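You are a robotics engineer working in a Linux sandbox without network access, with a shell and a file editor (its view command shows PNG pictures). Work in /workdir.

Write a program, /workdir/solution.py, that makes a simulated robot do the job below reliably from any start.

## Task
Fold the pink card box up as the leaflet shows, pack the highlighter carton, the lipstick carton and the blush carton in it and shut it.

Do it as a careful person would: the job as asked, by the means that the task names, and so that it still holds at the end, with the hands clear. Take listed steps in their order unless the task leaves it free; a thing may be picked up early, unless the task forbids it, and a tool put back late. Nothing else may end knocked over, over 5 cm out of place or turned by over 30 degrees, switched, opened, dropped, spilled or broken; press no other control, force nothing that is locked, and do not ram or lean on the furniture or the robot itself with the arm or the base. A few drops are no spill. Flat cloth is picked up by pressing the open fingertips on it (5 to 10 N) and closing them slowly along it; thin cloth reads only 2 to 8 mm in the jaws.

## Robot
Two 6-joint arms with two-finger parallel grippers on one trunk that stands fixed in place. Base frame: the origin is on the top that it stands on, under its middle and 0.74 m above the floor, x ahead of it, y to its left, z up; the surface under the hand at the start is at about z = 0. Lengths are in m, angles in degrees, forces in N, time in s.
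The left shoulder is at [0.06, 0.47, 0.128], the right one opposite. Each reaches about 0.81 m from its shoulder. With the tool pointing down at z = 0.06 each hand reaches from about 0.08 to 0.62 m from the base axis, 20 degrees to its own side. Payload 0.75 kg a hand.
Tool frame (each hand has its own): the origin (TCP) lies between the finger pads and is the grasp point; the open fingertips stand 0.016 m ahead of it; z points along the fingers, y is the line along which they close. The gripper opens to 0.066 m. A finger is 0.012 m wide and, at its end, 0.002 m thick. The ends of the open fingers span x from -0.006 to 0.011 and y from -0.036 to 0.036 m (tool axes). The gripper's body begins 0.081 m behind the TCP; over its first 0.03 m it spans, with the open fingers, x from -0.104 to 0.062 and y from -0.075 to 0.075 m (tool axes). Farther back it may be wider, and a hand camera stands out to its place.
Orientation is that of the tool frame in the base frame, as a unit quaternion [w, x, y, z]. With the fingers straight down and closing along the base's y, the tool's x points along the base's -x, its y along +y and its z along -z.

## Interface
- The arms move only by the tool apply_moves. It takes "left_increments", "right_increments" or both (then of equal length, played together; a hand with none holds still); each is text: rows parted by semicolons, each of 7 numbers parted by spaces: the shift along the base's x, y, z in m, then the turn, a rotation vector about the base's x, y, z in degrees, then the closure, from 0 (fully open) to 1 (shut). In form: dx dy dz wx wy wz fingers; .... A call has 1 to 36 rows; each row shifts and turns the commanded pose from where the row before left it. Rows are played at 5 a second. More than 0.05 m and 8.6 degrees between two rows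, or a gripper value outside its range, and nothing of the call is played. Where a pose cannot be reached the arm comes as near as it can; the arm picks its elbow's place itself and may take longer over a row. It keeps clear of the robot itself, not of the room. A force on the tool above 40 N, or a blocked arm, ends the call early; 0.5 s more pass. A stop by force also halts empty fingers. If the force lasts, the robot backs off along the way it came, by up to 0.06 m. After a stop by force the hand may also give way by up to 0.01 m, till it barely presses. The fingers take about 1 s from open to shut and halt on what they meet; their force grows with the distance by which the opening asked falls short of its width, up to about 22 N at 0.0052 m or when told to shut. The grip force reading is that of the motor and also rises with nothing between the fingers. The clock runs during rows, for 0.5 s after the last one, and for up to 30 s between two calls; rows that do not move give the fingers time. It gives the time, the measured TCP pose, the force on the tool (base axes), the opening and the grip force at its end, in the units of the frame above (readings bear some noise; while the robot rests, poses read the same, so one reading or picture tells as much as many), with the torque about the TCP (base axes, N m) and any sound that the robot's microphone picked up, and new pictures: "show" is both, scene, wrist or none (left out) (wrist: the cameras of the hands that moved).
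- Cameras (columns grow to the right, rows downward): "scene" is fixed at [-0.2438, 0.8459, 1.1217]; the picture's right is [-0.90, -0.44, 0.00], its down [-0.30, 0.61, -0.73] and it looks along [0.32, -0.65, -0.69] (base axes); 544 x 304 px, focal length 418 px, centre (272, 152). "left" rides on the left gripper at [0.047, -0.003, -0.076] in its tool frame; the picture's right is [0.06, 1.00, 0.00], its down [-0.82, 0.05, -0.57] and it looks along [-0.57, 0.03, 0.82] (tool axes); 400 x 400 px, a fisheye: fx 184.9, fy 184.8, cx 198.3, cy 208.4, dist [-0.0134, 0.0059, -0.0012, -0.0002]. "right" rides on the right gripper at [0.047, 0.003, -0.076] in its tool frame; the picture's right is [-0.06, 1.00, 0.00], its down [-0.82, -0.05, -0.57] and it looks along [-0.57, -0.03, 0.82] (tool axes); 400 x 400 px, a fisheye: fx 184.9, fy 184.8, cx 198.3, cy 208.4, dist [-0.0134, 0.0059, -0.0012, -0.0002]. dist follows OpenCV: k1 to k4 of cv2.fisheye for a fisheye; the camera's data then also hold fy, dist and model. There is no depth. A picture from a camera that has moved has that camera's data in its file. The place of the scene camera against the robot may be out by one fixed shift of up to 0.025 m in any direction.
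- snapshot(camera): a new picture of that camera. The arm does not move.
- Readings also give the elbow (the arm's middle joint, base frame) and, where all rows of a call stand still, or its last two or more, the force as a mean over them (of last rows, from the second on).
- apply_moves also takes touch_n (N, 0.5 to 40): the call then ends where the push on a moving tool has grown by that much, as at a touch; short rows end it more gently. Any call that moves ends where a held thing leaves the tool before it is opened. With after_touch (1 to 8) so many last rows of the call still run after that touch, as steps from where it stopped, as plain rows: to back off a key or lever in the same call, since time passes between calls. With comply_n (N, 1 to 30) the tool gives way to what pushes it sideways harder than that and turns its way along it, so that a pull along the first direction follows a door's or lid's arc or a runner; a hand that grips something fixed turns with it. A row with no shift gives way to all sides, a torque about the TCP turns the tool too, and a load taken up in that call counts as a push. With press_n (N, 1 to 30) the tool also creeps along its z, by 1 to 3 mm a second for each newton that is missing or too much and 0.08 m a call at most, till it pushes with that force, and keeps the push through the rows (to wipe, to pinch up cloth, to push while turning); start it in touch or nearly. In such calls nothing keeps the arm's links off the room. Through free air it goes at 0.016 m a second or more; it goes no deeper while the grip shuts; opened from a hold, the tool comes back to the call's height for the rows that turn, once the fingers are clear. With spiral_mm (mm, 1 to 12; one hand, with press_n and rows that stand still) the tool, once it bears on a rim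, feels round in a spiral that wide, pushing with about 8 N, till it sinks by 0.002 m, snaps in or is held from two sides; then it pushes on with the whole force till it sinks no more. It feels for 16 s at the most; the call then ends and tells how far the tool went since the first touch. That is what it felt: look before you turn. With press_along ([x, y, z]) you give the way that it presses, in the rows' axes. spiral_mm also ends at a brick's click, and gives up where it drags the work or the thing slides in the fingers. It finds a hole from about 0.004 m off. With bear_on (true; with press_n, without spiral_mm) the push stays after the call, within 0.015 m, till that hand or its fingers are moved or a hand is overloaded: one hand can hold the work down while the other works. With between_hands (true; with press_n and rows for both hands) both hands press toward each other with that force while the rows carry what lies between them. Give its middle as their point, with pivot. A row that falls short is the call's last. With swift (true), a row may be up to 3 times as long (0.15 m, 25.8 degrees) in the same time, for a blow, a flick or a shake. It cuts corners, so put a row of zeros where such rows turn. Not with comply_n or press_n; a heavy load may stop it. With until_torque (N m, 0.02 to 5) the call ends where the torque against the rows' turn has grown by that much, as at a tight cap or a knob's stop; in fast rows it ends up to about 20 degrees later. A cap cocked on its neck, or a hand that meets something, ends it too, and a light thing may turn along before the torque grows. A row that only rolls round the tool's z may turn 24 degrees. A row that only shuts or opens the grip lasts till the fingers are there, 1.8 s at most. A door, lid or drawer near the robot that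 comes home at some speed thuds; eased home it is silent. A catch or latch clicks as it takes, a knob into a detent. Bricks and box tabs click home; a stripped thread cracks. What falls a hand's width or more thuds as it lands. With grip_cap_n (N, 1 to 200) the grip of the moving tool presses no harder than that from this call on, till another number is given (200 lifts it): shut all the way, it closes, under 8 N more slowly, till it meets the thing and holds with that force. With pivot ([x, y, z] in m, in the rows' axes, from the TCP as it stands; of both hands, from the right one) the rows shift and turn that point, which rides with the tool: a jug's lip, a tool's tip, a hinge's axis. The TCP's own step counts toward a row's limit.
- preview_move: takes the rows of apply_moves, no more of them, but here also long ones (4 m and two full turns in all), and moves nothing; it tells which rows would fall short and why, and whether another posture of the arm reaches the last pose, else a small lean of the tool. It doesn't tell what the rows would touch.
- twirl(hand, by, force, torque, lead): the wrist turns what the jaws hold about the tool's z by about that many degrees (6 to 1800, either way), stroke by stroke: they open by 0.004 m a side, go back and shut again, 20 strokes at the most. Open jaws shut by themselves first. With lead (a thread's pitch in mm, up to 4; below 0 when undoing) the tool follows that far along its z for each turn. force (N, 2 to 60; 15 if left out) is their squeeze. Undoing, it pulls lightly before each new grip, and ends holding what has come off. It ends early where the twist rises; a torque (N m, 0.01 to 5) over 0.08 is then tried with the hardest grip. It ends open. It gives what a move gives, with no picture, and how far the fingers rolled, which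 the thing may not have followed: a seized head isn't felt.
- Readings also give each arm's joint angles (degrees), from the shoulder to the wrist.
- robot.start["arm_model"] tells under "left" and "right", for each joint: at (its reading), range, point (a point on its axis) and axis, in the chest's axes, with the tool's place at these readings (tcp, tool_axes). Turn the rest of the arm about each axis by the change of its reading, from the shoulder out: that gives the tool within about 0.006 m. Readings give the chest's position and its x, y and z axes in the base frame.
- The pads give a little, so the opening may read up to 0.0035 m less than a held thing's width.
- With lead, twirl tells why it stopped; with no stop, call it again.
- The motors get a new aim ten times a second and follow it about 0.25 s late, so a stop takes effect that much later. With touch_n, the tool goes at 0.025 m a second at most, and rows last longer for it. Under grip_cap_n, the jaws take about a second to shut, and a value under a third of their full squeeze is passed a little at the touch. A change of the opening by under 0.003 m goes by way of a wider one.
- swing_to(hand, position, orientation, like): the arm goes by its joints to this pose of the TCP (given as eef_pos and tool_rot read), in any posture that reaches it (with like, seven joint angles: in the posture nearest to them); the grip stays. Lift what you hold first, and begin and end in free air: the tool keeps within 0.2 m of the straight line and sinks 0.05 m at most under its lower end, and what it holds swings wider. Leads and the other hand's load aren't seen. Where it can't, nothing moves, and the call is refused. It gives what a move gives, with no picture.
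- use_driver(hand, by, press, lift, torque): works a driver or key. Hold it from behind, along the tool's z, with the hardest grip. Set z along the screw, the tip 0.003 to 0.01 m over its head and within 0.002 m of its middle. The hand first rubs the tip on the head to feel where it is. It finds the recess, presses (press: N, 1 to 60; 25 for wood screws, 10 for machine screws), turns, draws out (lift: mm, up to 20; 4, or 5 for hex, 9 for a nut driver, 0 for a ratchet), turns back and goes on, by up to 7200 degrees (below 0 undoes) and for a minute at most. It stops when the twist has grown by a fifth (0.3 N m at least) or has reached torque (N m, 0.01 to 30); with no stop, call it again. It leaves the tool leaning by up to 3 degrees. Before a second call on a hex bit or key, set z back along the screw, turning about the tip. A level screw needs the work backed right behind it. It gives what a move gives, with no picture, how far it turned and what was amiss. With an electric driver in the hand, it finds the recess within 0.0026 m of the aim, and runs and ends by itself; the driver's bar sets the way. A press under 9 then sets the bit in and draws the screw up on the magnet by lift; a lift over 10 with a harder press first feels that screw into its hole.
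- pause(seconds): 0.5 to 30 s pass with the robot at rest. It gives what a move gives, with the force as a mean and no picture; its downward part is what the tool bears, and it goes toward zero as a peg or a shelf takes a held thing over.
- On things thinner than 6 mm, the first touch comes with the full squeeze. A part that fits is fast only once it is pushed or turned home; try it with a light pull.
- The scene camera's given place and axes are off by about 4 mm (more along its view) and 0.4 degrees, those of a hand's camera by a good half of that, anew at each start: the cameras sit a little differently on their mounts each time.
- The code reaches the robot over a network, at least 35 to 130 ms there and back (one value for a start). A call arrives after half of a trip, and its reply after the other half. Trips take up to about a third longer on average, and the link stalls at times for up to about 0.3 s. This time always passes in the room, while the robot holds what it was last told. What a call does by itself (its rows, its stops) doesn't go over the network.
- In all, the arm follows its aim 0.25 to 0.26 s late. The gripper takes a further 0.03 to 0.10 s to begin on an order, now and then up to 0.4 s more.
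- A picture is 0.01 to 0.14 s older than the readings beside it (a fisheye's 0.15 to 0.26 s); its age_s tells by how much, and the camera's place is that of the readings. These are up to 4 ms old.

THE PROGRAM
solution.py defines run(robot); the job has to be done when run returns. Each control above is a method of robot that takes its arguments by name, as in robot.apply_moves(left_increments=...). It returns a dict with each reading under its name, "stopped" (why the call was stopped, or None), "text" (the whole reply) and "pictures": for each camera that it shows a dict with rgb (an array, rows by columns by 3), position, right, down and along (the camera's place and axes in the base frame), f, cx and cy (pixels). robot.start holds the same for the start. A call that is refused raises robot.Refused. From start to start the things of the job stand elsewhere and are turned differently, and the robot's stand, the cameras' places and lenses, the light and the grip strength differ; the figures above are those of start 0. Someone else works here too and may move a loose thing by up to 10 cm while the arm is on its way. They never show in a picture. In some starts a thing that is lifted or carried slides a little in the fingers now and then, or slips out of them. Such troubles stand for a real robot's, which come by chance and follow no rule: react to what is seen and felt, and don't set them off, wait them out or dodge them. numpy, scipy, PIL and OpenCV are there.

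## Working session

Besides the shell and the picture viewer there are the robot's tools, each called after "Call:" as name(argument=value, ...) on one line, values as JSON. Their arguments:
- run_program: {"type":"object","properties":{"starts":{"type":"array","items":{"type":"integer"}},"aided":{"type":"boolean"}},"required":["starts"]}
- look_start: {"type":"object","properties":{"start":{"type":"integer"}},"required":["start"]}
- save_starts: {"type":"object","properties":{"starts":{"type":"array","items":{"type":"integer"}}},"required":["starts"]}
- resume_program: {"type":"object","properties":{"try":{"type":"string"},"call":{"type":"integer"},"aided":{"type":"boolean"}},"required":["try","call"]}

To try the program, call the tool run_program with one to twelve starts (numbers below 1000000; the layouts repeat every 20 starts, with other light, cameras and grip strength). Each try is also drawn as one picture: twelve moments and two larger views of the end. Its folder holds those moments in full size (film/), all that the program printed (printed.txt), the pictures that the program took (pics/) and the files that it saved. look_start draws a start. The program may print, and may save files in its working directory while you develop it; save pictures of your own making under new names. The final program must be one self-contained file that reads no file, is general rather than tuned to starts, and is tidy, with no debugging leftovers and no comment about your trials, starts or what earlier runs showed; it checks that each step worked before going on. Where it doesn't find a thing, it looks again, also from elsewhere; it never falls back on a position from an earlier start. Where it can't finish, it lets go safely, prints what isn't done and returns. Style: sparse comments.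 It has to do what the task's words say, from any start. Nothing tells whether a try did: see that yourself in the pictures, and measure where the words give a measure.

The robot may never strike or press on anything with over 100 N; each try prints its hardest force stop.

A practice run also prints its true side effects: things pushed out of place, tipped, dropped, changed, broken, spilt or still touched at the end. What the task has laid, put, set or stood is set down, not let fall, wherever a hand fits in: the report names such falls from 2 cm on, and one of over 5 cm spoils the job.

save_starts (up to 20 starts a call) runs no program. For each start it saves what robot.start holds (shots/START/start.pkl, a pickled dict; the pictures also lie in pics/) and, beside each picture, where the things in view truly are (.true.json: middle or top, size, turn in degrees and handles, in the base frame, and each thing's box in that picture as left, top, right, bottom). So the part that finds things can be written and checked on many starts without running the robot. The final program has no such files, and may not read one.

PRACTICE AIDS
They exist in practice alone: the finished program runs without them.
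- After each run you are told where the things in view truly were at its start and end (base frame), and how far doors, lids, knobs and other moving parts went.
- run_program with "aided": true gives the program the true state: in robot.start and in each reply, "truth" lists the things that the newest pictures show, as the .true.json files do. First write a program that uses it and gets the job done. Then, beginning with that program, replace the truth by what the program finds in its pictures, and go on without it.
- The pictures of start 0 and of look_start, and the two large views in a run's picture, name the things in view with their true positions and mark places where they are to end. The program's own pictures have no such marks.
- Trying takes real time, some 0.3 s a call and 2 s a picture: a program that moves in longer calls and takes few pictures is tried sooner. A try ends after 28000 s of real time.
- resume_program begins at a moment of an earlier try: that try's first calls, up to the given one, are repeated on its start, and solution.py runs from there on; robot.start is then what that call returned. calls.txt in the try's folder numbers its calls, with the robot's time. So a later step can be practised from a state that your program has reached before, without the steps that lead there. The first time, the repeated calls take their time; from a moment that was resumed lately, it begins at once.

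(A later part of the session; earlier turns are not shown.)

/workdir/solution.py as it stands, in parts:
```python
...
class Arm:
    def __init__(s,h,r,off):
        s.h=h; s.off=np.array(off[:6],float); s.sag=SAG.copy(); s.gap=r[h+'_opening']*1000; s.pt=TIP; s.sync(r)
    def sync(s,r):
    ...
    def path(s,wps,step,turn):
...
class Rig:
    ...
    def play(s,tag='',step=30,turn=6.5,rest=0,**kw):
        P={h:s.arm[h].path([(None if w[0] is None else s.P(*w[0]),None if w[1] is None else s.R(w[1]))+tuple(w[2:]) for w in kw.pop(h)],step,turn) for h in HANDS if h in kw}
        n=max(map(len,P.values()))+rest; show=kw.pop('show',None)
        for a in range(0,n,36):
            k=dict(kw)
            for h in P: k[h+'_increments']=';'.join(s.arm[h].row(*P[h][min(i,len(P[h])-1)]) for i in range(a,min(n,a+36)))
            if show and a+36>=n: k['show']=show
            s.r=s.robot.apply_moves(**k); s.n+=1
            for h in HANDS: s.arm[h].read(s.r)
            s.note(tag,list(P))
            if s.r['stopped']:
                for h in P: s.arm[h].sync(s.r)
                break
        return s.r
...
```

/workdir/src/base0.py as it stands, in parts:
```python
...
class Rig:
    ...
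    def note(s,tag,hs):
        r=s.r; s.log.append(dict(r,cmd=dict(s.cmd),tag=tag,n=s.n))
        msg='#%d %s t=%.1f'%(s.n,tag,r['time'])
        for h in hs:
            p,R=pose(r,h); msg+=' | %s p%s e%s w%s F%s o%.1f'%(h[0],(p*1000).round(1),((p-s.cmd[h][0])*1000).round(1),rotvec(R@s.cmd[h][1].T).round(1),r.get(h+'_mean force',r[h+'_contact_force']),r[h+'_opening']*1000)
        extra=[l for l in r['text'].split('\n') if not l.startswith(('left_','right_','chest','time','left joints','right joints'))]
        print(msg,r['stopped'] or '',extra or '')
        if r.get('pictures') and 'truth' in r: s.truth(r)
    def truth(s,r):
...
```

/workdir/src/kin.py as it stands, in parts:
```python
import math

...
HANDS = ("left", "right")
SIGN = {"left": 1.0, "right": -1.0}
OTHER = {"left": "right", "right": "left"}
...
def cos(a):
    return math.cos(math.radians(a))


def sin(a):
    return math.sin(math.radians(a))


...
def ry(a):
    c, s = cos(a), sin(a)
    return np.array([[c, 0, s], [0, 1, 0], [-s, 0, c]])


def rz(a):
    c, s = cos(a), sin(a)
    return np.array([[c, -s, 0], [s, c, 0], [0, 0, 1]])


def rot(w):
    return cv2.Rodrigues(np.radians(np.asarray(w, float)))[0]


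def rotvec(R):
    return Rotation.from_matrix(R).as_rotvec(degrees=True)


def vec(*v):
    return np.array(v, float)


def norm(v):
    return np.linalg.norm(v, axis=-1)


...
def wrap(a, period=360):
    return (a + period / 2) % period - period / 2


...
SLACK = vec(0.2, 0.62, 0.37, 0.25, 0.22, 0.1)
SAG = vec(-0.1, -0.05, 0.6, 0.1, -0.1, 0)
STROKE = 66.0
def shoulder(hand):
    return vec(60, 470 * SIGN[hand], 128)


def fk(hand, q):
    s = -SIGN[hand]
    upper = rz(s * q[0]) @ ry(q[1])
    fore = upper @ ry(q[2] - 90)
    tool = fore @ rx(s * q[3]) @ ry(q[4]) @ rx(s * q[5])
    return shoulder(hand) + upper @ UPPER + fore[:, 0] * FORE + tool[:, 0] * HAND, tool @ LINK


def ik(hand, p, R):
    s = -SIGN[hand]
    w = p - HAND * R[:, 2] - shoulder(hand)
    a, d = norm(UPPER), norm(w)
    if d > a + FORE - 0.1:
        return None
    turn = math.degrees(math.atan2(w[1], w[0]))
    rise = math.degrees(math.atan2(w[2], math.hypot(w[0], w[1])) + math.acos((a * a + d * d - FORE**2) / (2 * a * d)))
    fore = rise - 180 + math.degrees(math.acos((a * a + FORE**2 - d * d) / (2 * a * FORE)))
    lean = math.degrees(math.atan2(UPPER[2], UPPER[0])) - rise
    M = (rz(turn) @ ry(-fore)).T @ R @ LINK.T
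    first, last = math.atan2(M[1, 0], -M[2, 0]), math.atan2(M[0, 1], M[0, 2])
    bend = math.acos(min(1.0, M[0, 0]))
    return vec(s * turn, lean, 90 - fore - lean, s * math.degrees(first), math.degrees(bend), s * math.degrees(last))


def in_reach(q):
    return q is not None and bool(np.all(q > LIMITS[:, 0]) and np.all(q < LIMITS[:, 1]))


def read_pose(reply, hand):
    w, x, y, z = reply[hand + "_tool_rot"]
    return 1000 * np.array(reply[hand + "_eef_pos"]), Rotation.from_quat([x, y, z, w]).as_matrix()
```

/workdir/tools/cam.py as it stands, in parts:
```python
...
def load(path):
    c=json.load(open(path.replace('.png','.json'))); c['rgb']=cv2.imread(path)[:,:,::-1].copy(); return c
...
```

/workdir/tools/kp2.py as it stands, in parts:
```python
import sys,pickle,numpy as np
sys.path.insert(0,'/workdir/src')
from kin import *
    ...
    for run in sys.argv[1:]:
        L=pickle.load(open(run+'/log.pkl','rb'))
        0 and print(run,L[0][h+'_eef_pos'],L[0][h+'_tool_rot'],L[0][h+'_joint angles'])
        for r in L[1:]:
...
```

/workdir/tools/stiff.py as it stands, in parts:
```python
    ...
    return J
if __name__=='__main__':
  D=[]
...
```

```bash
cd /workdir && cat > src/arm.py <<'E'


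TIP = vec(4, 0, 15.5)
DOWN = np.diag([-1.0, 1, -1])
GIVE = vec(0.8, 0.25, 0.22, 0.7, 0.37, 3.0) / 1000
Way = namedtuple("Way", "at R gap finger push step", defaults=(None, None, None, 0, (0, 0, 0), None))


class Trouble(Exception):
    pass


def aim(toward, tilt, camera):
    """Tool axes for a hand that leans toward one bearing and has its camera on another."""
    return rot(tilt * vec(-sin(toward), cos(toward), 0)) @ rz(camera - 180) @ DOWN


def fingertip(gap, finger):
    return TIP + finger * gap / 2 * Y


class Arm:
    """Turns wanted fingertip poses into rows, allowing for joint offsets, friction and softness."""

    def __init__(self, hand, reply):
        self.hand = hand
        self.offset, self.mount, self.sag = np.zeros(6), np.zeros(6), SAG.copy()
        self.gap = STROKE
        self.sync(reply)

    def sync(self, reply, command=None):
        self.read(reply)
        self.command = command or read_pose(reply, self.hand)
        self.goal = self.aimed = self.q
        self.lean, self.push = np.zeros(6), np.zeros(3)

    def read(self, reply):
        self.q = ik(self.hand, *read_pose(reply, self.hand))
        self.opening = 1000 * reply[self.hand + "_opening"]
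        self.force = np.array(reply[self.hand + "_contact_force"])

    def pose(self, q):
        return fk(self.hand, q + self.offset)

    def tip(self, finger=0, q=None):
        p, R = self.pose(self.q if q is None else q)
        return p + R @ fingertip(self.gap, finger)

    def joints(self, at, R, point):
        q = ik(self.hand, at - R @ point, R)
        if q is None or not in_reach(q - self.offset):
            raise Trouble(f"the {self.hand} hand cannot reach {np.round(at)}")
        return q - self.offset

    def plan(self, ways, step):
        q, gap, push, rows = self.goal, self.gap, self.push, []
        for way in ways:
            p0, R0 = self.pose(q)
            at0, gap0, push0 = p0 + R0 @ fingertip(gap, way.finger), gap, push
            shift = np.zeros(3) if way.at is None else way.at - at0
            turn = np.zeros(3) if way.R is None else rotvec(way.R @ R0.T)
            widen = 0 if way.gap is None else way.gap - gap0
            n = math.ceil(max(1, norm(shift) / (way.step or step), norm(turn) / 6.5, abs(widen) / 9, norm(way.push - push0) / 4))
            for k in np.arange(1, n + 1) / n:
                gap, push = gap0 + k * widen, push0 + k * (way.push - push0)
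                point = fingertip(gap, way.finger)
                q = self.joints(at0 + k * shift, rot(k * turn) @ R0, point)
                rows.append((q, gap, push, point))
        return rows

    def row(self, q, gap, push, point):
        aimed = q.copy()
        if norm(push):
            tips = np.array([p + R @ point for p, R in (self.pose(q + d) for d in 0.01 * np.eye(7, 6))])
            aimed += GIVE * ((tips[:6] - tips[6]) @ push) / math.radians(0.01)
        self.lean = np.clip(self.lean + 3 * (aimed - self.aimed), -SLACK, SLACK)
        self.goal, self.aimed, self.gap, self.push = q, aimed, gap, push
        (p0, R0), self.command = self.command, fk(self.hand, aimed - self.sag + self.lean)
        p, R = self.command
        return " ".join(f"{v:.6f}" for v in (*(p - p0) / 1000, *rotvec(R @ R0.T), np.clip(1 - gap / STROKE, 0, 1)))
E
sed -i 's/^import math$/import math\nfrom collections import namedtuple/; s/^SAG = .*/SAG = vec(0, 0, 0.6, 0, 0, 0)/' src/kin.py
cat > src/dev.py <<'E'


import pickle
np.set_printoptions(precision=1, suppress=True, linewidth=200)
CAL={2:dict(left=[0.12,0.02,-0.09,-0.08,-0.09,-3.9,-0.6,2.55,0.28,0.2,-0.08,-0.03],right=[-0.72,0.11,-0.06,1.5,0.61,2.23,0.69,-1.07,0.71,-0.06,-0.1,0.03],box=(192.1,-33.4,-8.12))}
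class Rig:
    def __init__(s,robot,cal):
        s.robot=robot; s.r=robot.start; s.arm={h:Arm(h,s.r) for h in HANDS}; s.log=[]; s.n=0; s.box=vec(*cal['box']); s.last=''; s.T={}
        for h in HANDS: s.arm[h].offset=vec(*cal[h][:6]); s.arm[h].mount=vec(*cal[h][6:]); s.arm[h].gap=min(66,s.arm[h].opening)
    def P(s,p): return rz(s.box[2])@np.array(p,float)+vec(s.box[0],s.box[1],0)
    def B(s,p): return rz(-s.box[2])@(p-vec(s.box[0],s.box[1],0))
    def anchor(s):
        for h in HANDS:
            p,R=read_pose(s.r,h); p=p+vec(0,0,10)
            s.r=s.robot.swing_to(hand=h,position=list(p/1000),orientation=list(np.roll(Rotation.from_matrix(R).as_quat(),1))); s.n+=1
            s.arm[h].sync(s.r,(p,R)); s.note('swing',[h])
    def play(s,tag='',step=30,rest=0,**kw):
        Rb=rz(s.box[2])
        P={h:s.arm[h].plan([w._replace(at=None if w.at is None else s.P(w.at),R=None if w.R is None else Rb@w.R,push=Rb@np.array(w.push,float)) for w in kw.pop(h)],step) for h in HANDS if h in kw}
        n=max(map(len,P.values()))+rest; show=kw.pop('show',None)
        for a in range(0,n,36):
            k=dict(kw)
            for h in P: k[h+'_increments']=';'.join(s.arm[h].row(*P[h][min(i,len(P[h])-1)]) for i in range(a,min(n,a+36)))
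            if show and a+36>=n: k['show']=show
            s.r=s.robot.apply_moves(**k); s.n+=1
            for h in HANDS: s.arm[h].read(s.r)
            s.note(tag,list(P),{h:P[h][min(a+35,len(P[h])-1)][3] for h in P})
            if s.r['stopped']:
                for h in P: s.arm[h].sync(s.r)
                break
        return s.r
    def go(s,h,*ways,tag='',**kw): return s.play(tag,**{h:ways},**kw)
    def note(s,tag,hs,pt={}):
        r=s.r; s.log.append(dict(r,tag=tag,n=s.n,q={h:s.arm[h].q for h in HANDS},qgoal={h:s.arm[h].goal for h in HANDS},lean={h:s.arm[h].lean for h in HANDS},cmd={h:s.arm[h].command for h in HANDS},box=s.box,moved=hs))
        msg='#%d %s'%(s.n,tag)
        for h in hs:
            a=s.arm[h]; w=pt.get(h,TIP); t=[p+R@w for p,R in (a.pose(a.q),a.pose(a.goal))]
            msg+=' |%s%s e%s F%s'%(h[0],s.B(t[0]).round().astype(int),rz(-s.box[2])@(t[0]-t[1]),(rz(-s.box[2])@r.get(h+'_mean force',r[h+'_contact_force'])).round().astype(int))
            if abs(a.opening-a.gap)>1.2: msg+=' o%.1f'%a.opening
        extra=[l for l in r['text'].split('\n') if not l.startswith(('left_','right_','chest','time','left joints','right joints','taken'))]
        print(' '.join(msg.split()).replace('[ ','['),extra or '',s.truth(r))
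    def truth(s,r):
        o=[]
        for t in r.get('truth',[]):
            nm=t['name'].replace('pink card box ',''); old=s.T.get(nm); s.T[nm]=t
            if nm=='pink card box' or 'carton' in nm:
                if not old or norm(np.array(old['said'][0])-t['centre'])>0.0015 or old['said'][1]!=(t['yaw'],t['tilt']):
                    o.insert(0,'%s(%s %d/%d)'%(nm[:4],' '.join('%d'%round(v*1000) for v in t['centre']),wrap(t['yaw']+90),t['tilt'])); t['said']=(t['centre'],(t['yaw'],t['tilt']))
                else: t['said']=old['said']
            elif 'now' in t:
                t['said']=old['said'] if old else 0
                if abs(t['now']-t['said'])>1: o.append('%s=%.0f'%(''.join(w[0] for w in nm.split()),t['now'])); t['said']=t['now']
        return ' '.join(o)
    def ang(s,name): return s.T.get(name,{}).get('now',0)
    def locate(s,snap=True):
        if snap: s.snap('scene')
        now={t['name'].replace('pink card box ',''):1000*np.array(t['centre']) for t in s.r.get('truth',[]) if 'centre' in t}
        if getattr(s.robot,'fake',0) or 'pink card box' not in now: return
        c=now['pink card box']; yaw=wrap(s.T['pink card box']['yaw']+90); num=0; den=1/0.3**2
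        for n,b in (('lid',0),('lid flap',0),('inner wall',0),('back wall',0),('front wall',0),('wall top',0),('left side',90),('right side',90)):
            if n in now:
                d=(now[n]-c)[:2]; w=(norm(d)/0.5/57.3)**2; num+=w*wrap(math.degrees(math.atan2(d[1],d[0]))-b-yaw,180); den+=w
        s.box=vec(c[0],c[1],yaw+num/den); print('box',s.box)
    def snap(s,cam,tag=''):
        r=s.robot.snapshot(camera=cam); s.n+=1; s.r={**s.r,**r}; s.note('snap '+cam+tag,[]); s.r={**s.r,'pictures':{}}; return r
    def save(s): pickle.dump(s.log,open('log.pkl','wb'))
def run(robot):
    rig=Rig(robot,CAL[2]); rig.note('start',HANDS)
    try: main(rig)
    finally: rig.save(); print('t=%.0f'%rig.r['time']+'\n'*2500)
E
cat > mk <<'E'
#!/bin/bash
cat src/kin.py src/arm.py src/dev.py $(for a in "$@"; do echo exp/$a.py; done) > solution.py
E
cat > tools/dry.py <<'E'
import sys,pickle,json,numpy as np,mujoco
sys.path.insert(0,'/workdir')
import solution as S
from scipy.spatial.transform import Rotation as Rot
def bx(n,x,y,z): return f'<geom name="{n}" type="box" pos="{np.mean(x)} {np.mean(y)} {np.mean(z)}" size="{(x[1]-x[0])/2} {(y[1]-y[0])/2} {(z[1]-z[0])/2}"/>'
def hand(h):
    o=f'<body name="{h}" mocap="true">'+bx(h+'_rail',(-20,20),(-75,75),(-101,-77))+bx(h+'_fish',(15,62),(-10,10),(-93,-73))+bx(h+'_d405',(-122,-20),(-22,22),(-142,-95))+bx(h+'_wrist',(-28,28),(-35,35),(-225,-101))+'</body>'
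    for f in 'ab': o+=f'<body name="{h}{f}" mocap="true"><geom name="{h}_f{f}" type="mesh" mesh="{f}"/></body>'
    return o+f'<body name="{h}fore" mocap="true"><geom name="{h}_fore" type="capsule" fromto="0 0 0 300 0 0" size="32"/></body>'
def fm(s): return ' '.join(f'{x} {s*y} {z}' for z,xs,ys in ((15.5,(-1,9),(0,2)),(-49,(-24,28),(4.5,24.5)),(-77,(-18,18),(4.5,30))) for x in xs for y in ys)
M=mujoco.MjModel.from_xml_string(f'<mujoco><asset><mesh name="a" vertex="{fm(1)}"/><mesh name="b" vertex="{fm(-1)}"/></asset><worldbody><geom name="pole" type="capsule" fromto="0 0 0 0 0 900" size="22"/><geom name="pole_foot" type="cylinder" pos="0 0 20" size="45 20"/>{hand("left")}{hand("right")}</worldbody></mujoco>'); D=mujoco.MjData(M)
G={k:[i for i in range(M.ngeom) if M.geom(i).name.startswith(k)] for k in ('left','right','pole')}
def place(h,q,gap):
    p,R=S.fk(h,q); qt=Rot.from_matrix(R).as_quat(scalar_first=True)
    for n,d in ((h,0),(h+'a',1),(h+'b',-1)):
        i=M.body(n).mocapid[0]; D.mocap_pos[i]=p+R[:,1]*d*gap/2; D.mocap_quat[i]=qt
    U=S.rz(-S.SIGN[h]*q[0])@S.ry(q[1]); i=M.body(h+'fore').mocapid[0]; D.mocap_pos[i]=S.shoulder(h)+U@S.UPPER; D.mocap_quat[i]=Rot.from_matrix(U@S.ry(q[2]-90)).as_quat(scalar_first=True)
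    return min((p+R@np.array(c))[2] for c in [(x,y,-77) for x in(-20,20) for y in(-75,75)]+[(62,y,-73) for y in(-10,10)]+[(-122,y,-95) for y in(-22,22)])
def dist(a,b): return min((mujoco.mj_geomDistance(M,D,i,j,200,None),M.geom(i).name,M.geom(j).name) for i in G[a] for j in G[b])
class Fake:
    fake=1
    def __init__(s,i):
        if ':' in i:
            run,n=i.split(':'); import glob; L=pickle.load(open(sorted(glob.glob(f'/workdir/runs/{run}*'))[-1]+'/log.pkl','rb')); s.start=L[int(n)]
        else:
            s.start=pickle.load(open(f'/workdir/shots/{i}/start.pkl','rb')); s.start['truth']=json.load(open(f'/workdir/shots/{i}/pics/000_scene.true.json'))['things']
        s.r=dict(s.start); s.r['pictures']={}; s.off={h:np.array(S.CAL[2][h][:6]) for h in S.HANDS}
    def apply_moves(s,**k):
        s.r=dict(s.r); pose={h:S.read_pose(s.r,h) for h in S.HANDS}; rows={h:[np.array(r.split(),float) for r in k[h+'_increments'].split(';')] for h in S.HANDS if h+'_increments' in k}
        best=(999,); low=999; Q={h:[] for h in rows}; n=len(list(rows.values())[0])
        for i in range(n):
            for h in S.HANDS:
                if h in rows:
                    v=rows[h][i]; assert S.norm(v[:3])<0.05 and S.norm(v[3:6])<8.6,v
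                    pose[h]=(pose[h][0]+v[:3]*1000,S.rot(v[3:6])@pose[h][1]); s.r[h+'_opening']=0.066*(1-v[6])
                q=S.ik(h,*pose[h]); low=min(low,place(h,q+s.off[h],1000*s.r[h+'_opening']))
                if h in rows: Q[h].append(q)
            mujoco.mj_kinematics(M,D); best=min(best,dist('left','right'),dist('left','pole'),dist('right','pole'))
        t=''
        for h in rows:
            s.r[h+'_eef_pos']=pose[h][0]/1000; s.r[h+'_tool_rot']=Rot.from_matrix(pose[h][1]).as_quat(scalar_first=True); q=np.array(Q[h])
            t+=' '.join('%d'%v for v in q[-1])+'; '
            if q[:,4].min()<18: t+='Q5 %d '%q[:,4].min()
            if len(q)>1 and np.abs(np.diff(q,axis=0)).max()>15: t+='JUMP %d '%np.abs(np.diff(q,axis=0)).max()
        if best[0]<40: t+='NEAR %d %s %s '%best
        if low<60: t+='low %d'%low
        s.r['text']=t; s.r['time']+=n/5+.6
        return s.r
    def swing_to(s,hand,position,orientation): s.r=dict(s.r); s.r[hand+'_eef_pos']=position; s.r[hand+'_tool_rot']=orientation; return s.r
    def snapshot(s,camera): return dict(s.r,text='taken')
    def pause(s,seconds): return s.r
if __name__=='__main__':
    import os,io,contextlib,re; os.chdir('/tmp'); b=io.StringIO()
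    try:
        with contextlib.redirect_stdout(b): S.run(Fake(sys.argv[1]))
    finally:
        for l in b.getvalue().split('\n'):
            if l and (len(sys.argv)>2 or re.search('Q5|JUMP|NEAR|low|^t=',l)): print(re.sub(r' e\[.*?\] F\[.*?\]','',l))
E
cat > exp/ops.py <<'E'
def hold(rig,h,at,R=None,force=14):
    s=SIGN[h]; R=aim(90*s,15,90*s) if R is None else R
    at=vec(*at,4)
    rig.go(h,Way(at+90*Z,R,66),Way(at+15*Z,R,66,step=20),Way(at,R,66,step=5),Way(at,R,66,push=-force*Z),tag='hold')
def up(rig,h,z=110):
    p=rig.B(rig.arm[h].tip(q=rig.arm[h].goal)); return [Way(p),Way(p+8*Z,step=4),Way(vec(p[0],p[1],max(z,p[2]+8)),step=20)]
def park(rig,*hs):
    rig.play('park',**{h:up(rig,h)+[Way(rig.B(vec(230,210*SIGN[h],150)),aim(90*SIGN[h]-rig.box[2],15,135*SIGN[h]-rig.box[2]))] for h in hs})
def fold_flat(rig,h,hinge,out,length,R,top=172,name='',force=10,gap=40,fine=True):
    """hinge: xy on the crease, out: bearing from the crease to the edge"""
    o=vec(cos(out),sin(out),0); c=vec(*hinge,1.2); f=np.sign(R[:,1]@o)
    def d(a): return o*cos(a)+Z*sin(a)
    def W(p,push=(0,0,0),step=None): return Way(p,R,gap,f,push,step)
    e=c+o*length
    rig.go(h,W(e+o*10+Z*100),W(e+o*9+Z*12,step=20),W(e+o*8-Z*0.5,-2*Z,4),tag='down')
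    rig.go(h,W(e-Z*0.5,-2*Z,3),W(e-Z*0.5,-force*o-2*Z),tag='push')
    for A in ((2,4,6),(9,12,16,20),(25,30,35,40,45,50)):
        rig.go(h,*[W(c+length*d(a),-force*d(a)*min(1,(70-a)/45)+1.5*d(a+90)) for a in A],tag='lift')
    rig.go(h,W(c+(length+14)*d(45),step=5),W(c+(length+18)*d(25),step=10),W(e+o*10+5*Z,step=10),tag='off')
    if rig.ang(name)<8 and not getattr(rig.robot,'fake',0):
        rig.go(h,*up(rig,h,40)); return False
    r=length-13
    rig.go(h,W(c+o*r+5*Z,step=6),*[W(c+r*d(a)) for a in range(15,min(top,95),10)],tag='fold')
    if top>95:
        for A in ((100,110,120,130,140),(150,160),(166,top)):
            rig.go(h,*[W(c+r*d(a)-2*d(a+90),3*d(a+90)) for a in A],tag='over')
        rig.go(h,W(c+r*d(top)-2*d(top+90),8*d(top+90)),rest=5,tag='press')
        rig.go(h,*[W(c+r*d(a)-2*d(a+90)) for a in range(160,50,-15)],tag='back')
    return True
def side(rig,h,tilt):
    s=SIGN[h]; o=OTHER[h]
    hold(rig,o,(20,-48*s))
    for t in (tilt,50,58):
        rig.locate(False)
        if fold_flat(rig,h,(-15,91*s),90*s,53,aim(90*s,t,180),name=h+' side',gap=40 if t<50 else 66,top=175): break
    park(rig,h,o); rig.locate()
E
cat > exp/e9.py <<'E'
def main(rig):
    rig.anchor()
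    park(rig,*HANDS)
    R=aim(90,15,90)
    hold(rig,'left',(45,0),force=6)
    b0=rig.box; rig.box=vec(180,40,0)
    rig.go('left',Way(vec(45,0,4),R,66,push=-6*Z),step=6,tag='drag')
    park(rig,'left'); rig.locate()
    side(rig,'left',30)
    side(rig,'right',40)
E
./mk ops e9 && python3 tools/dry.py 2 v; grep -i -E 'leaf|sheet|stand' v/truth.txt | head -30
```

```text
#0 start |l[127 527 255] |r[252 -383 260]  blus(242 -259 17 -7/0) lips(154 -261 19 -4/0) high(66 -263 17 7/0) pink(192 -33 1 -8/0)
#1 swing |l[127 527 265]  
#2 swing |r[252 -383 270]  
#3 park |l[3 244 148] |r[62 -167 148] ['50 -14 119 10 64 5; 51 -14 119 9 63 0; '] 
#4 hold |l[41 4 -11] ['68 36 79 9 52 -31; NEAR 0 left_wrist right_fa '] 
#5 drag |l[47 2 3] ['66 21 103 8 41 -25; NEAR 0 left_wrist right_rail '] 
#6 park |l[50 170 155] ['49 -15 119 10 64 5; NEAR 0 left_d405 right_fa '] 
#7 snap scene  
#8 hold |r[15 -59 -19] ['72 27 98 5 43 -25; NEAR 0 left_fish right_d405 low 55'] 
#9 down |l[-16 152 -3] ['59 -4 147 51 18 16; NEAR 0 left_fa right_d405 low 50'] 
#10 push |l[-13 129 11] ['61 -4 144 51 17 19; Q5 17 NEAR 0 left_fa right_d405 low 52'] 
#11 lift |l[-13 128 21] ['61 -6 143 47 19 22; low 55'] 
#12 lift |l[-14 127 32] ['62 -8 142 41 21 29; NEAR 0 left_fa right_d405 low 55'] 
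#13 lift |l[-14 117 50] ['63 -9 138 31 25 41; NEAR 0 left_fa right_d405 low 55'] 
#14 off |l[-15 153 4] ['59 -6 146 48 19 20; NEAR 0 left_rail right_d405 low 55'] 
#15 fold |l[-14 90 42] ['66 -3 133 28 25 46; NEAR 0 left_fa right_d405 low 55'] 
#16 over |l[-15 55 29] ['68 3 127 28 22 48; NEAR -10 left_fb right_d405 low 55'] 
#17 over |l[-15 49 16] ['69 6 127 30 20 46; NEAR -14 left_rail right_d405 low 55'] 
#18 over |l[-16 49 3] ['69 8 127 33 18 43; NEAR -14 left_rail right_d405 low 55'] 
#19 press |l[-19 56 -4] ['69 8 128 33 19 43; NEAR -12 left_rail right_d405 low 51'] 
#20 back |l[-12 113 38] ['63 -6 138 33 23 39; NEAR -15 left_rail right_d405 low 55'] 
#21 park |l[54 168 158] |r[50 -250 155] ['49 -15 118 10 64 5; 50 -15 119 9 63 0; NEAR 0 left_d405 right_d405 '] 
#22 snap scene  
#23 hold |l[15 58 -14] ['67 15 117 9 37 -26; '] 
#24 down |r[-16 -153 -4] ['66 5 139 94 14 -27; Q5 14 NEAR 0 left_d405 right_fa low 32'] 
#25 push |r[-18 -129 12] ['67 5 136 93 15 -25; Q5 14 NEAR 0 left_d405 right_fb low 34'] 
#26 lift |r[-17 -128 23] ['67 3 135 88 14 -20; Q5 14 NEAR 0 left_d405 right_fa low 50'] 
#27 lift |r[-17 -127 33] ['67 1 135 77 14 -8; Q5 14 low 55'] 
#28 lift |r[-16 -117 51] ['68 0 131 57 16 11; Q5 15 '] 
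#29 off |r[-15 -153 3] ['65 3 139 90 14 -23; Q5 14 NEAR 0 left_d405 right_fa low 39'] 
#30 fold |r[-15 -89 42] ['70 6 125 52 15 18; Q5 13 NEAR 0 left_d405 right_fa low 41'] 
#31 over |r[-16 -56 28] ['72 12 119 51 13 21; Q5 13 NEAR 0 left_d405 right_d405 '] 
#32 over |r[-15 -49 14] ['72 15 118 56 12 16; Q5 12 NEAR 0 left_d405 right_rail low 49'] 
#33 over |r[-15 -48 3] ['72 17 118 61 12 11; Q5 12 NEAR -5 left_d405 right_rail low 39'] 
#34 press |r[-18 -56 -7] ['72 18 119 61 12 11; Q5 12 NEAR -3 left_d405 right_rail low 31'] 
#35 back |r[-12 -113 39] ['68 3 130 62 14 7; Q5 12 NEAR 0 left_d405 right_fa low 49'] 
#36 park |l[50 170 155] |r[54 -248 159] ['49 -15 119 10 64 5; 50 -15 118 8 63 0; Q5 14 NEAR 0 left_d405 right_d405 '] 
#37 snap scene  
t=80
```

```bash
cd /workdir && python3 - <<'E'
s=open('src/kin.py').read()
s=s.replace("def ik(hand, p, R):","def ik(hand, p, R, near=None):")
s=s.replace("    return vec(s * turn, lean, 90 - fore - lean, s * math.degrees(first), math.degrees(bend), s * math.degrees(last))",
"""    q = vec(s * turn, lean, 90 - fore - lean, s * math.degrees(first), math.degrees(bend), s * math.degrees(last))
    if near is not None and abs(wrap(q[3] - near[3])) > 90:
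        q[3:] = wrap(q[3] + 180), -q[4], wrap(q[5] + 180)
    return q""")
open('src/kin.py','w').write(s)
s=open('src/arm.py').read()
s=s.replace("self.q = ik(self.hand, *read_pose(reply, self.hand))",'self.q = ik(self.hand, *read_pose(reply, self.hand), np.delete(reply[self.hand + "_joint angles"], 2))')
open('src/arm.py','w').write(s)
s=open('tools/dry.py').read()
s=s.replace('''pos="{np.mean(x)} {np.mean(y)} {np.mean(z)}" size="{(x[1]-x[0])/2} {(y[1]-y[0])/2} {(z[1]-z[0])/2}"/>\'''','''pos="{np.mean(x)} {np.mean(y)} {np.mean(z)}" size="{(x[1]-x[0])/2} {(y[1]-y[0])/2} {(z[1]-z[0])/2}"/>\'''')
a=s.index('def bx'); b=s.index('class Fake')
s=s[:a]+'''from scipy.spatial import cKDTree
def hexa(c,n=8):
    c=np.array(c,float).reshape(2,2,2,3); N=[int(np.abs(np.diff(c,axis=k)).max()/n)+2 for k in range(3)]
    g=np.stack(np.meshgrid(*[np.linspace(0,1,k) for k in N],indexing='ij'),-1).reshape(-1,3); g=g[((g==0)|(g==1)).any(1)]
    return sum(c[i,j,k]*(np.abs(1-np.array([i,j,k])-g)).prod(1)[:,None] for i in(0,1) for j in(0,1) for k in(0,1))
def bx(x,y,z): return hexa([(a,b,c) for a in x for b in y for c in z])
def fing(s):
    L=((15.5,(-1,9),(0,2)),(-49,(-24,28),(4.5,24.5)),(-77,(-18,18),(4.5,30)))
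    return np.vstack([hexa([(x,s*y,z) for z,xs,ys in L[i:i+2] for x in xs for y in ys],5) for i in(0,1)])
PARTS=dict(rail=bx((-20,20),(-75,75),(-101,-77)),fish=bx((15,62),(-10,10),(-93,-73)),d405=bx((-122,-20),(-22,22),(-142,-95)),wrist=bx((-28,28),(-35,35),(-225,-101)),fa=fing(1),fb=fing(-1))
FORE=bx((0,300),(-30,30),(-22,22)); NAMES=sum([[k]*len(v) for k,v in PARTS.items()],[])+['fore']*len(FORE)
def cloud(h,q,gap):
    p,R=S.fk(h,q); P=np.vstack([v+{'fa':1,'fb':-1}.get(k,0)*gap/2*S.Y for k,v in PARTS.items()])@R.T+p
    U=S.rz(-S.SIGN[h]*q[0])@S.ry(q[1]); return np.vstack([P,FORE@(U@S.ry(q[2]-90)).T+S.shoulder(h)+U@S.UPPER])
BODY=np.array([n not in('fa','fb') for n in NAMES])
def check(C):
    d,i=cKDTree(C['left']).query(C['right'],distance_upper_bound=45); k=d.argmin(); best=(d[k],'l_'+NAMES[min(i[k],len(NAMES)-1)],'r_'+NAMES[k])
    for h in C:
        d=np.hypot(C[h][:,0],C[h][:,1])-np.where(C[h][:,2]<45,45,22); best=min(best,(d.min(),h[0]+'_'+NAMES[d.argmin()],'pole'))
    return best,min(C[h][BODY,2].min() for h in C)
ROWS={h:[] for h in S.HANDS}; _row=S.Arm.row
def row(s,q,gap,*a): ROWS[s.hand].append((q,gap,s.offset)); return _row(s,q,gap,*a)
S.Arm.row=row
'''+s[b:]
a=s.index('    def apply_moves'); b=s.index('    def swing_to')
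s=s[:a]+'''    def apply_moves(s,**k):
        s.r=dict(s.r); rows={h:ROWS[h][:] for h in S.HANDS if ROWS[h]}
        for h in rows:
            ROWS[h].clear()
            for r in k[h+'_increments'].split(';'): v=np.array(r.split(),float); assert S.norm(v[:3])<0.05 and S.norm(v[3:6])<8.6,v
        C={h:cloud(h,S.ik(h,*S.read_pose(s.r,h))+s.off[h],1000*s.r[h+'_opening']) for h in S.HANDS}
        best=(999,); low=999; n=len(list(rows.values())[0])
        for i in range(n):
            for h in rows: q,g,off=rows[h][i]; C[h]=cloud(h,q+off,g)
            b,l=check(C); best=min(best,b); low=min(low,l)
        t=''
        for h in rows:
            q=np.array([r[0] for r in rows[h]]); p,R=S.fk(h,q[-1]); s.r[h+'_opening']=rows[h][-1][1]/1000
            s.r[h+'_eef_pos']=p/1000; s.r[h+'_tool_rot']=Rot.from_matrix(R).as_quat(scalar_first=True); s.r[h+'_joint angles']=np.insert(q[-1],2,0)
            t+=' '.join('%d'%v for v in q[-1])+'; '
            if q[:,4].min()<18: t+='Q5 %d '%q[:,4].min()
            if len(q)>1 and np.abs(np.diff(q,axis=0)).max()>15: t+='JUMP %d '%np.abs(np.diff(q,axis=0)).max()
        if best[0]<25: t+='NEAR %d %s %s '%best
        if low<40: t+='low %d'%low
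        s.r['text']=t; s.r['time']+=n/5+.6
        return s.r
'''+s[b:]
s=s.replace(',mujoco','')
open('tools/dry.py','w').write(s)
E
python3 - <<'E'
s=open('/workdir/exp/ops.py').read()
a=s.index('def side')
s=s[:a]+'''def side(rig,h,variants):
    s=SIGN[h]; o=OTHER[h]
    hold(rig,o,(-20,-48*s))
    for az,t,force in variants:
        rig.locate(False); print('VARIANT',az,t,force)
        if fold_flat(rig,h,(10,91*s),90*s,53,aim(az*s,t,(az+90)*s),name=h+' side',gap=40,top=175,force=force): break
    park(rig,h,o); rig.locate()
def wing(rig,h,variants):
    s=SIGN[h]; o=OTHER[h]
    hold(rig,o,(170,-48*s))
    for az,t,force in variants:
        rig.locate(False); print('VARIANT',az,t,force)
        if fold_flat(rig,h,(194,87.2*s),90*s,45.2,aim(az*s,t,(az+90)*s),name=h+' lid wing',gap=40,top=175,force=force): break
    park(rig,h,o); rig.locate()
'''
open('/workdir/exp/ops.py','w').write(s)
s=open('/workdir/exp/e9.py').read()
s=s[:s.index("    side(")]+'''    side(rig,'left',[(50,38,10),(90,18,10),(60,45,14)])
    side(rig,'right',[(90,18,10),(50,38,10),(60,45,14)])
'''
open('/workdir/exp/e9.py','w').write(s)
E
./mk ops e9 && time python3 tools/dry.py 2; head -c 1500 v/truth.txt
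```

```text
#9 down |l[10 152 1] ['42 7 134 52 50 -32; low 39'] 
#10 push |l[10 144 1] ['43 7 133 53 50 -31; low 39'] 
#16 over |l[10 62 28] ['53 12 118 50 51 -16; NEAR 4 l_rail r_d405 '] 
#17 over |l[10 54 17] ['54 15 117 51 49 -17; NEAR 2 l_rail r_d405 '] 
#18 over |l[10 51 7] ['54 16 117 52 48 -18; NEAR 1 l_rail r_d405 '] 
#19 press |l[10 51 7] ['54 16 117 52 48 -18; NEAR 1 l_rail r_d405 '] 
#20 back |l[10 116 33] ['47 5 127 49 53 -21; NEAR 2 l_rail r_d405 '] 
#28 lift |r[10 -125 42] ['69 9 112 8 40 59; NEAR 21 l_d405 r_rail '] 
#30 fold |r[10 -94 41] ['70 14 105 7 42 62; NEAR 2 l_d405 r_rail '] 
#31 over |r[10 -62 28] ['72 20 98 6 42 64; NEAR 0 l_d405 r_rail '] 
#32 over |r[10 -54 17] ['72 22 97 6 41 64; NEAR 0 l_d405 r_rail '] 
#33 over |r[10 -51 7] ['72 24 97 6 40 64; NEAR 1 l_d405 r_rail '] 
#34 press |r[10 -51 7] ['72 24 97 6 40 64; NEAR 1 l_d405 r_rail '] 
#35 back |r[10 -116 33] ['69 12 111 8 39 59; NEAR 0 l_d405 r_rail '] 
#36 park |l[50 170 150] |r[50 -250 150] ['50 -15 119 10 64 5; 50 -15 119 9 63 0; NEAR 10 l_d405 r_rail '] 
t=79
0
    pink card box [0.155, -0.057, 0.001] [0.182, 0.131, 0.002] -113.0    
    highlighter carton [0.01, -0.301, 0.017] [0.056, 0.056, 0.018] -92.0    
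    pink card box inside [0.157, -0.058, 0.003] [0.156, 0.096] -113.0    
    lipstick carton [0.097, -0.313, 0.019] [0.08, 0.024, 0.022] -103.0    
    blush carton [0.184, -0.324, 0.017] [0.05, 0.05, 0.018] -106.0    
    white wash cloth [0.305, -0.492, 0.019] None None    
    pink card box right lid wing [0.282, -0.227, 0.001] None None [0.287, -0.208, 0.001] [-0.92, 0.39, 0.0] [[0.287, -0.248, 0.001]] [90.0, 0.0]
    lilac tray [0.44, -0.755, 0.018] [0.19, 0.19, 0.035] -90.0    
    narrow work board [0.097, -0.313, 0.004] [0.14, 0.28, 0.008] -98.0    
    white tray [0.125, -0.712, 0.018] [0.125, 0.32, 0.035] -90.0    
    pink card box right back ear [0.194, -0.201, 0.001] None None [0.167, -0.19, 0.001] [-0.39, -0.92, 0.0] [[0.215, -0.206, 0.001]] [90.0, 0.0]
    pink card box lid flap [0.397, -0.16, 0.001] None None [0.377, -0.151, 0.001] [-0.39, -0.92, 0.0] [[0.411, -0.166, 0.001]] [90.0, 0.0]
    pink card box lid [0.32, -0.127, 0.001] None None [0.264, -0.103, 0.001] [-0.39, -0.92, 0.0]  [90.0, 0.0]
1
    pink card box [0.165, -0.074, 0.001] [0.182, 0.131, 0.002] -75.0    
    highlighter carton [0.281, -0.303, 0.017] [0.056, 0.056, 0.018] 101.0    
    pink card box inside [0.167, -0.074, 0.003] [0.156, 0.096] -75.0    
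    lipstick carton [0.193, -0.311, 0.019] [0.08, 0.024, 0.022] 90.0    
    blush carton [0.
real	0m1.213s
user	0m1.249s
sys	0m0.067s
```

```bash
cd /workdir && sed -i 's/R=aim(90\*s,15,90\*s) if R is None/R=aim(70*s,12,250*s) if R is None/; s/135\*SIGN\[h\]-rig.box/180*SIGN[h]-rig.box/' exp/ops.py && sed -i 's/R=aim(90,15,90)/R=aim(70,12,250)/' exp/e9.py && sed -i 's/hold(rig,o,(-20,-48\*s))/hold(rig,o,(-10,-45*s))/' exp/ops.py && ./mk ops e9 && python3 tools/dry.py 2
```

```text
#9 down |l[10 152 1] ['42 7 134 52 50 -32; low 39'] 
#10 push |l[10 144 1] ['43 7 133 53 50 -31; low 39'] 
#32 over |r[10 -54 17] ['72 22 97 6 41 64; NEAR 13 l_fish r_rail '] 
#33 over |r[10 -51 7] ['72 24 97 6 40 64; NEAR 6 l_fish r_rail '] 
#34 press |r[10 -51 7] ['72 24 97 6 40 64; NEAR 6 l_fish r_rail '] 
#35 back |r[10 -116 33] ['69 12 111 8 39 59; NEAR 9 l_fish r_rail '] 
t=83
```

```bash
cd /workdir && sed -i 's/hold(rig,o,(-10,-45\*s))/hold(rig,o,(-20,-48*s))/' exp/ops.py && ./mk ops e9 && python3 tools/dry.py 2
```

```text
#9 down |l[10 152 1] ['42 7 134 52 50 -32; low 39'] 
#10 push |l[10 144 1] ['43 7 133 53 50 -31; low 39'] 
#32 over |r[10 -54 17] ['72 22 97 6 41 64; NEAR 20 l_fish r_rail '] 
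#33 over |r[10 -51 7] ['72 24 97 6 40 64; NEAR 16 l_fish r_rail '] 
#34 press |r[10 -51 7] ['72 24 97 6 40 64; NEAR 16 l_fish r_rail '] 
#35 back |r[10 -116 33] ['69 12 111 8 39 59; NEAR 18 l_fish r_rail '] 
t=83
```

Call:
run_program(starts=[2], aided=true)

```text
start 2: the program ran to its end; ended at 86 s after 37 calls; force stops 1, the hardest at 40 N; side effects: none; picture: runs/010_start2/film.png
truly, at the start (base frame, m): pink card box middle [0.192, -0.033, 0.001], turned -98.0 degrees; highlighter carton middle [0.066, -0.263, 0.017], turned -83.0 degrees; pink card box inside top [0.194, -0.034, 0.003], turned -98.0 degrees; lipstick carton middle [0.154, -0.261, 0.019], turned -94.0 degrees; blush carton middle [0.242, -0.259, 0.017], turned -97.0 degrees; white wash cloth middle [0.305, -0.442, 0.019], its own corners [[0.378, -0.394, 0.003], [0.371, -0.505, 0.003], [0.236, -0.401, 0.003], [0.378, -0.367, 0.013]], 36% lying open; lilac tray middle [0.44, -0.705, 0.018], turned -90.0 degrees; pink card box right lid wing middle [0.358, -0.165, 0.001], turned to 0.0 degrees (shut 90.0, open 0.0); narrow work board middle [0.154, -0.261, 0.004], turned -89.0 degrees; pink card box right back ear middle [0.266, -0.162, 0.001], turned to 0.0 degrees (shut 90.0, open 0.0); white tray middle [0.125, -0.662, 0.018], turned -90.0 degrees
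truly, at the end (base frame, m): pink card box middle [0.182, 0.028, 0.001], turned -98.0 degrees; highlighter carton middle [0.066, -0.263, 0.017], turned -83.0 degrees; pink card box inside top [0.184, 0.028, 0.003], turned -98.0 degrees; lipstick carton middle [0.154, -0.261, 0.019], turned -94.0 degrees; blush carton middle [0.242, -0.259, 0.017], turned -97.0 degrees; pink card box left side middle [0.198, 0.145, 0.001], turned to 0.2 degrees (shut 90.0, open 0.0); pink card box left back ear middle [0.288, 0.132, 0.001], turned to 0.2 degrees (shut 90.0, open 0.0); pink card box right back ear middle [0.257, -0.1, 0.001], turned to 0.1 degrees (shut 90.0, open 0.0); pink card box left front ear middle [0.107, 0.157, 0.001], turned to -0.0 degrees (shut 90.0, open 0.0); narrow work board middle [0.154, -0.261, 0.004], turned -89.0 degrees; pink card box right side middle [0.166, -0.088, 0.001], turned to 0.1 degrees (shut 90.0, open 0.0); pink card box left lid wing middle [0.378, 0.11, 0.001], turned to 0.1 degrees (shut 90.0, open 0.0); pink card box right lid wing middle [0.349, -0.102, 0.001], turned to 0.0 degrees (shut 90.0, open 0.0); pink card box back wall middle [0.273, 0.016, 0.001], turned to 0.0 degrees (shut 90.0, open 0.0); pink card box front wall middle [0.091, 0.041, 0.001], turned to 0.1 degrees (shut 90.0, open 0.0); pink card box right front ear middle [0.075, -0.076, 0.001], turned to 0.0 degrees (shut 90.0, open 0.0)
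truly, parts that move: pink card box right lid wing turns from 90 (shut) to 0 (open) degrees: 0 at the start, 0 to 0 on the way, 0 at the end; pink card box right back ear turns from 90 (shut) to 0 (open) degrees: 0 at the start, 0 to 0.1 on the way, 0.1 at the end; pink card box right side turns from 90 (shut) to 0 (open) degrees: -0 at the start, -0 to 0.1 on the way, 0.1 at the end; pink card box left side turns from 90 (shut) to 0 (open) degrees: -0 at the start, -0 to 0.2 on the way, 0.2 at the end; pink card box left back ear turns from 90 (shut) to 0 (open) degrees: 0 at the start, 0 to 0.2 on the way, 0.2 at the end; pink card box left front ear turns from 90 (shut) to 0 (open) degrees: -0 at the start, -0 to -0 on the way, -0 at the end; pink card box right front ear turns from 90 (shut) to 0 (open) degrees: -0 at the start, -0 to -0 on the way, 0 at the end; pink card box back wall turns from 90 (shut) to 0 (open) degrees: -0 at the start, -0 to 0.1 on the way, 0 at the end
```

```bash
cd /workdir && ./pr 0 200
```

```text
runs/010_start2
#0 start |l[127 527 255] e[0. 0. 0.] F[0 0 -1] |r[252 -383 260] e[0. 0. 0.] F[0 0 0]  blus(242 -259 17 -7/0) lips(154 -261 19 -4/0) high(66 -263 17 7/0) pink(192 -33 1 -8/0)
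#1 swing |l[126 526 259] e[0. 0. 0.] F[-5 -1 -4]  
#2 swing |r[251 -383 265] e[0. 0. 0.] F[-4 0 -4]  
#3 park |l[4 246 149] e[0.4 -0. -1.5] F[1 0 3] |r[63 -170 146] e[0.5 -0.4 -3.7] F[1 1 3]  
#4 hold |l[45 -1 3] e[0.2 -1.3 -1. ] F[0 1 20]  
#5 drag |l[45 -7 4] e[-0.3 -6.6 -0.4] F[3 -10 9]  pink(182 24 1 -8/0)
#6 park |l[51 168 149] e[0.9 -1.9 -0.6] F[3 -4 1]  pink(182 27 1 -8/0)
#7 snap scene  
#8 hold |r[-21 -46 4] e[-1.4 1.6 0.2] F[-2 -6 28]  
VARIANT 50 38 10
#9 down |l[11 153 2] e[0.8 1.2 0.9] F[-3 10 23]  
#10 push |l[10 151 3] e[0.4 7.1 2. ] F[1 1 4] o41.7 ['stops so far: 1, the hardest at 40 N', 'stopped in row 4 (left hand): the force on the tool passed its limit at 40 N (the readings are from after 
#11 lift |l[11 134 11] e[1.5 -9.7 4.6] F[0 0 -4] ['stops so far: 1, the hardest at 40 N'] pink(182 29 1 -8/0)
#12 lift |l[11 133 22] e[1. -7.9 2.6] F[0 0 -4] ['stops so far: 1, the hardest at 40 N'] 
#13 lift |l[12 122 42] e[1.7 -2.9 0.4] F[-2 2 -2] ['stops so far: 1, the hardest at 40 N'] 
#14 off |l[13 152 5] e[3.4 -2.1 -0.8] F[2 0 2] ['stops so far: 1, the hardest at 40 N'] 
#15 fold |l[12 95 39] e[2.3 0.4 -2.5] F[-4 4 1] ['stops so far: 1, the hardest at 40 N'] 
#16 over |l[11 62 25] e[1.1 -0.1 -3.3] F[-3 4 1] ['stops so far: 1, the hardest at 40 N'] 
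#17 over |l[11 53 11] e[0.7 -0.9 -5.5] F[-3 4 1] ['stops so far: 1, the hardest at 40 N'] 
#18 over |l[12 51 4] e[1.8 -0.6 -2.9] F[-2 5 7] ['stops so far: 1, the hardest at 40 N'] 
#19 press |l[12 51 3] e[2.2 -0.7 -3.4] F[1 1 11] o38.6 ['stops so far: 1, the hardest at 40 N'] 
#20 back |l[15 113 33] e[4.6 -2.2 0.2] F[4 -4 -2] ['stops so far: 1, the hardest at 40 N'] 
#21 park |l[52 169 151] e[2.5 -1.2 1.4] F[0 1 -4] |r[53 -232 179] e[3. 17.7 29.4] F[3 6 0] ['stops so far: 1, the hardest at 40 N'] 
#22 snap scene  
#23 hold |l[-18 46 3] e[1.6 -1.6 -0.9] F[-2 2 22] o63.8 ['stops so far: 1, the hardest at 40 N'] 
VARIANT 90 18 10
#24 down |r[10 -136 26] e[0.5 15.5 25.2] F[1 0 2] ['stops so far: 1, the hardest at 40 N'] 
#25 push |r[7 -117 32] e[-2.9 26.7 30.9] F[-2 -3 -3] ['stops so far: 1, the hardest at 40 N'] 
#26 lift |r[6 -116 37] e[-3.6 27.5 30.6] F[1 0 -4] ['stops so far: 1, the hardest at 40 N'] 
#27 lift |r[6 -115 46] e[-3.7 25.3 27.1] F[0 0 -4] ['stops so far: 1, the hardest at 40 N'] 
#28 lift |r[9 -106 68] e[-1.3 18.9 26. ] F[-3 -4 -1] ['stops so far: 1, the hardest at 40 N'] 
#29 off |r[11 -138 32] e[1. 16.5 25.8] F[0 1 3] ['stops so far: 1, the hardest at 40 N'] 
#30 fold |r[11 -79 66] e[1.1 15.8 24.7] F[-3 -5 0] ['stops so far: 1, the hardest at 40 N'] 
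#31 over |r[9 -45 51] e[-0.8 16.2 22.1] F[-1 -6 0] ['stops so far: 1, the hardest at 40 N'] 
#32 over |r[10 -39 37] e[0.5 14.9 20.5] F[-2 -6 0] ['stops so far: 1, the hardest at 40 N'] 
#33 over |r[11 -35 29] e[0.5 16.7 22. ] F[0 -1 2] ['stops so far: 1, the hardest at 40 N'] 
#34 press |r[8 -39 22] e[-1.7 11.9 14.8] F[0 1 2] ['stops so far: 1, the hardest at 40 N'] 
#35 back |r[12 -99 58] e[1.6 16.9 24.7] F[3 6 -1] ['stops so far: 1, the hardest at 40 N'] 
#36 park |l[53 168 152] e[3.3 -2.1 1.7] F[3 -5 1] o64.1 |r[52 -233 180] e[2.4 16.7 29.9] F[3 4 1] ['stops so far: 1, the hardest at 40 N'] 
#37 snap scene  
t=86
```

```bash
cd /workdir && cat > tools/trk2.py <<'E'
import sys,pickle,numpy as np
sys.path.insert(0,'/workdir/src')
from kin import *
np.set_printoptions(precision=2,suppress=True,linewidth=200)
def jac(h,q):
    p,R=fk(h,q); J=np.zeros((6,6))
    for i in range(6):
        d=np.zeros(6); d[i]=1e-3; p2,R2=fk(h,q+d); J[:3,i]=(p2-p)/1000/np.radians(1e-3); J[3:,i]=rotvec(R2@R.T)/1e-3
    return J
if __name__=='__main__':
  L=pickle.load(open(sys.argv[1]+'/log.pkl','rb'))
  for h in sys.argv[2:]:
    for r in L[1:]:
        if h not in r['moved']: continue
        q=r['q'][h]; d=q-ik(h,*r['cmd'][h]); print(r['n'],r['tag'].ljust(6),d,r['lean'][h][:3],jac(h,q).T@np.r_[r[h+'_contact_force'],r[h+'_torque']])
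        if r['stopped']: print(r['stopped'], r['text'].split('\n')[-1])
E
python3 tools/trk2.py runs/010_start2 left
```

```text
1 swing  [ 0.02  0.17  0.94  0.   -0.19  0.02] [0. 0. 0.] [ 0.04  0.61  1.96  0.04  0.87 -0.01]
3 park   [-0.33 -0.25  0.13 -0.11  0.33 -0.64] [0.2  0.62 0.37] [-0.08 -0.65 -0.95 -0.02 -0.13 -0.03]
4 hold   [-0.21 -1.02 -0.71  0.49  0.24 -0.  ] [0.2  0.62 0.37] [ -0.3  -10.57  -5.86   0.44  -0.33   0.06]
5 drag   [ 0.47  0.57 -1.01  0.3  -0.26  0.53] [-0.2  -0.62  0.37] [ 0.39 -5.19 -5.99  0.81 -1.96  0.11]
6 park   [ 0.35  1.1  -0.12 -0.32 -0.29  0.37] [-0.2  -0.62  0.37] [ 0.04 -0.26 -1.68  0.1  -0.95 -0.05]
9 down   [-0.76 -0.67  0.01 -0.15  0.94  0.8 ] [0.2  0.62 0.37] [-0.53 -5.64 -0.83  0.17  2.33  0.08]
10 push   [-2.85 -0.23  1.94 -1.45  1.96  1.74] [ 0.2  -0.04 -0.37] [-0.34 -1.29 -0.77  0.07  0.08 -0.02]
stopped in row 4 (left hand): the force on the tool passed its limit at 40 N (the readings are from after the stop); the commanded pose is now the measured one stopped in row 4 (left hand): the force on the tool passed its limit at 40 N (the readings are from after the stop); the commanded pose is now the measured one
11 lift   [-0.38  0.83  0.66  0.25 -0.38 -0.38] [ 0.2  -0.62 -0.37] [-0.06  1.18  0.85 -0.27 -0.35  0.03]
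12 lift   [-0.42  0.92  0.55 -0.08 -0.23 -0.6 ] [ 0.2  -0.62 -0.37] [-0.12  1.    0.84 -0.31 -0.32  0.03]
13 lift   [-0.44  0.81  0.56  0.02 -0.16 -0.7 ] [ 0.2  -0.62 -0.37] [ 0.44  0.83  1.52 -0.3   0.33  0.05]
14 off    [-0.27 -0.16 -0.3  -0.19 -0.03 -0.25] [0.2  0.62 0.37] [-0.33 -0.61 -0.82  0.16 -0.03 -0.04]
15 fold   [-0.34 -0.25  0.88 -0.01 -0.32 -0.55] [ 0.2   0.62 -0.37] [ 0.88 -0.12  1.67 -0.25  1.1  -0.  ]
16 over   [-0.26 -0.33  0.82 -0.72 -0.11  0.25] [ 0.2   0.62 -0.37] [ 0.66  0.18  1.55 -0.33  0.99 -0.02]
17 over   [-0.1  -0.05  0.76 -0.19 -0.41 -0.22] [ 0.2   0.62 -0.37] [ 0.57  0.11  1.68 -0.37  0.93 -0.01]
18 over   [-0.25 -0.39  0.49 -0.25 -0.09  0.1 ] [ 0.2   0.62 -0.27] [ 0.35 -1.88  0.64 -0.12  1.3   0.02]
19 press  [-0.28 -0.73 -0.53  0.31  0.03  0.21] [0.2  0.62 0.37] [-0.29 -3.96 -2.13  0.62  0.61  0.01]
20 back   [-0.11  1.12 -0.55 -0.37  0.27  0.05] [-0.2  -0.62  0.37] [-0.55  0.36 -1.48  0.22 -0.93 -0.03]
21 park   [ 0.12  1.11  0.13 -0.63  0.19 -0.11] [ 0.2  -0.62 -0.37] [-0.3   1.07  1.39 -0.3   0.16 -0.03]
23 hold   [-0.24 -1.15 -1.88 -0.13  0.96 -0.36] [0.2  0.62 0.37] [ 0.3  -8.81 -5.09  0.25 -0.48  0.06]
36 park   [ 0.44  1.08 -0.58 -0.99 -0.18  0.4 ] [-0.2  -0.62  0.37] [ 0.09 -0.39 -2.04  0.17 -1.24 -0.04]
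```

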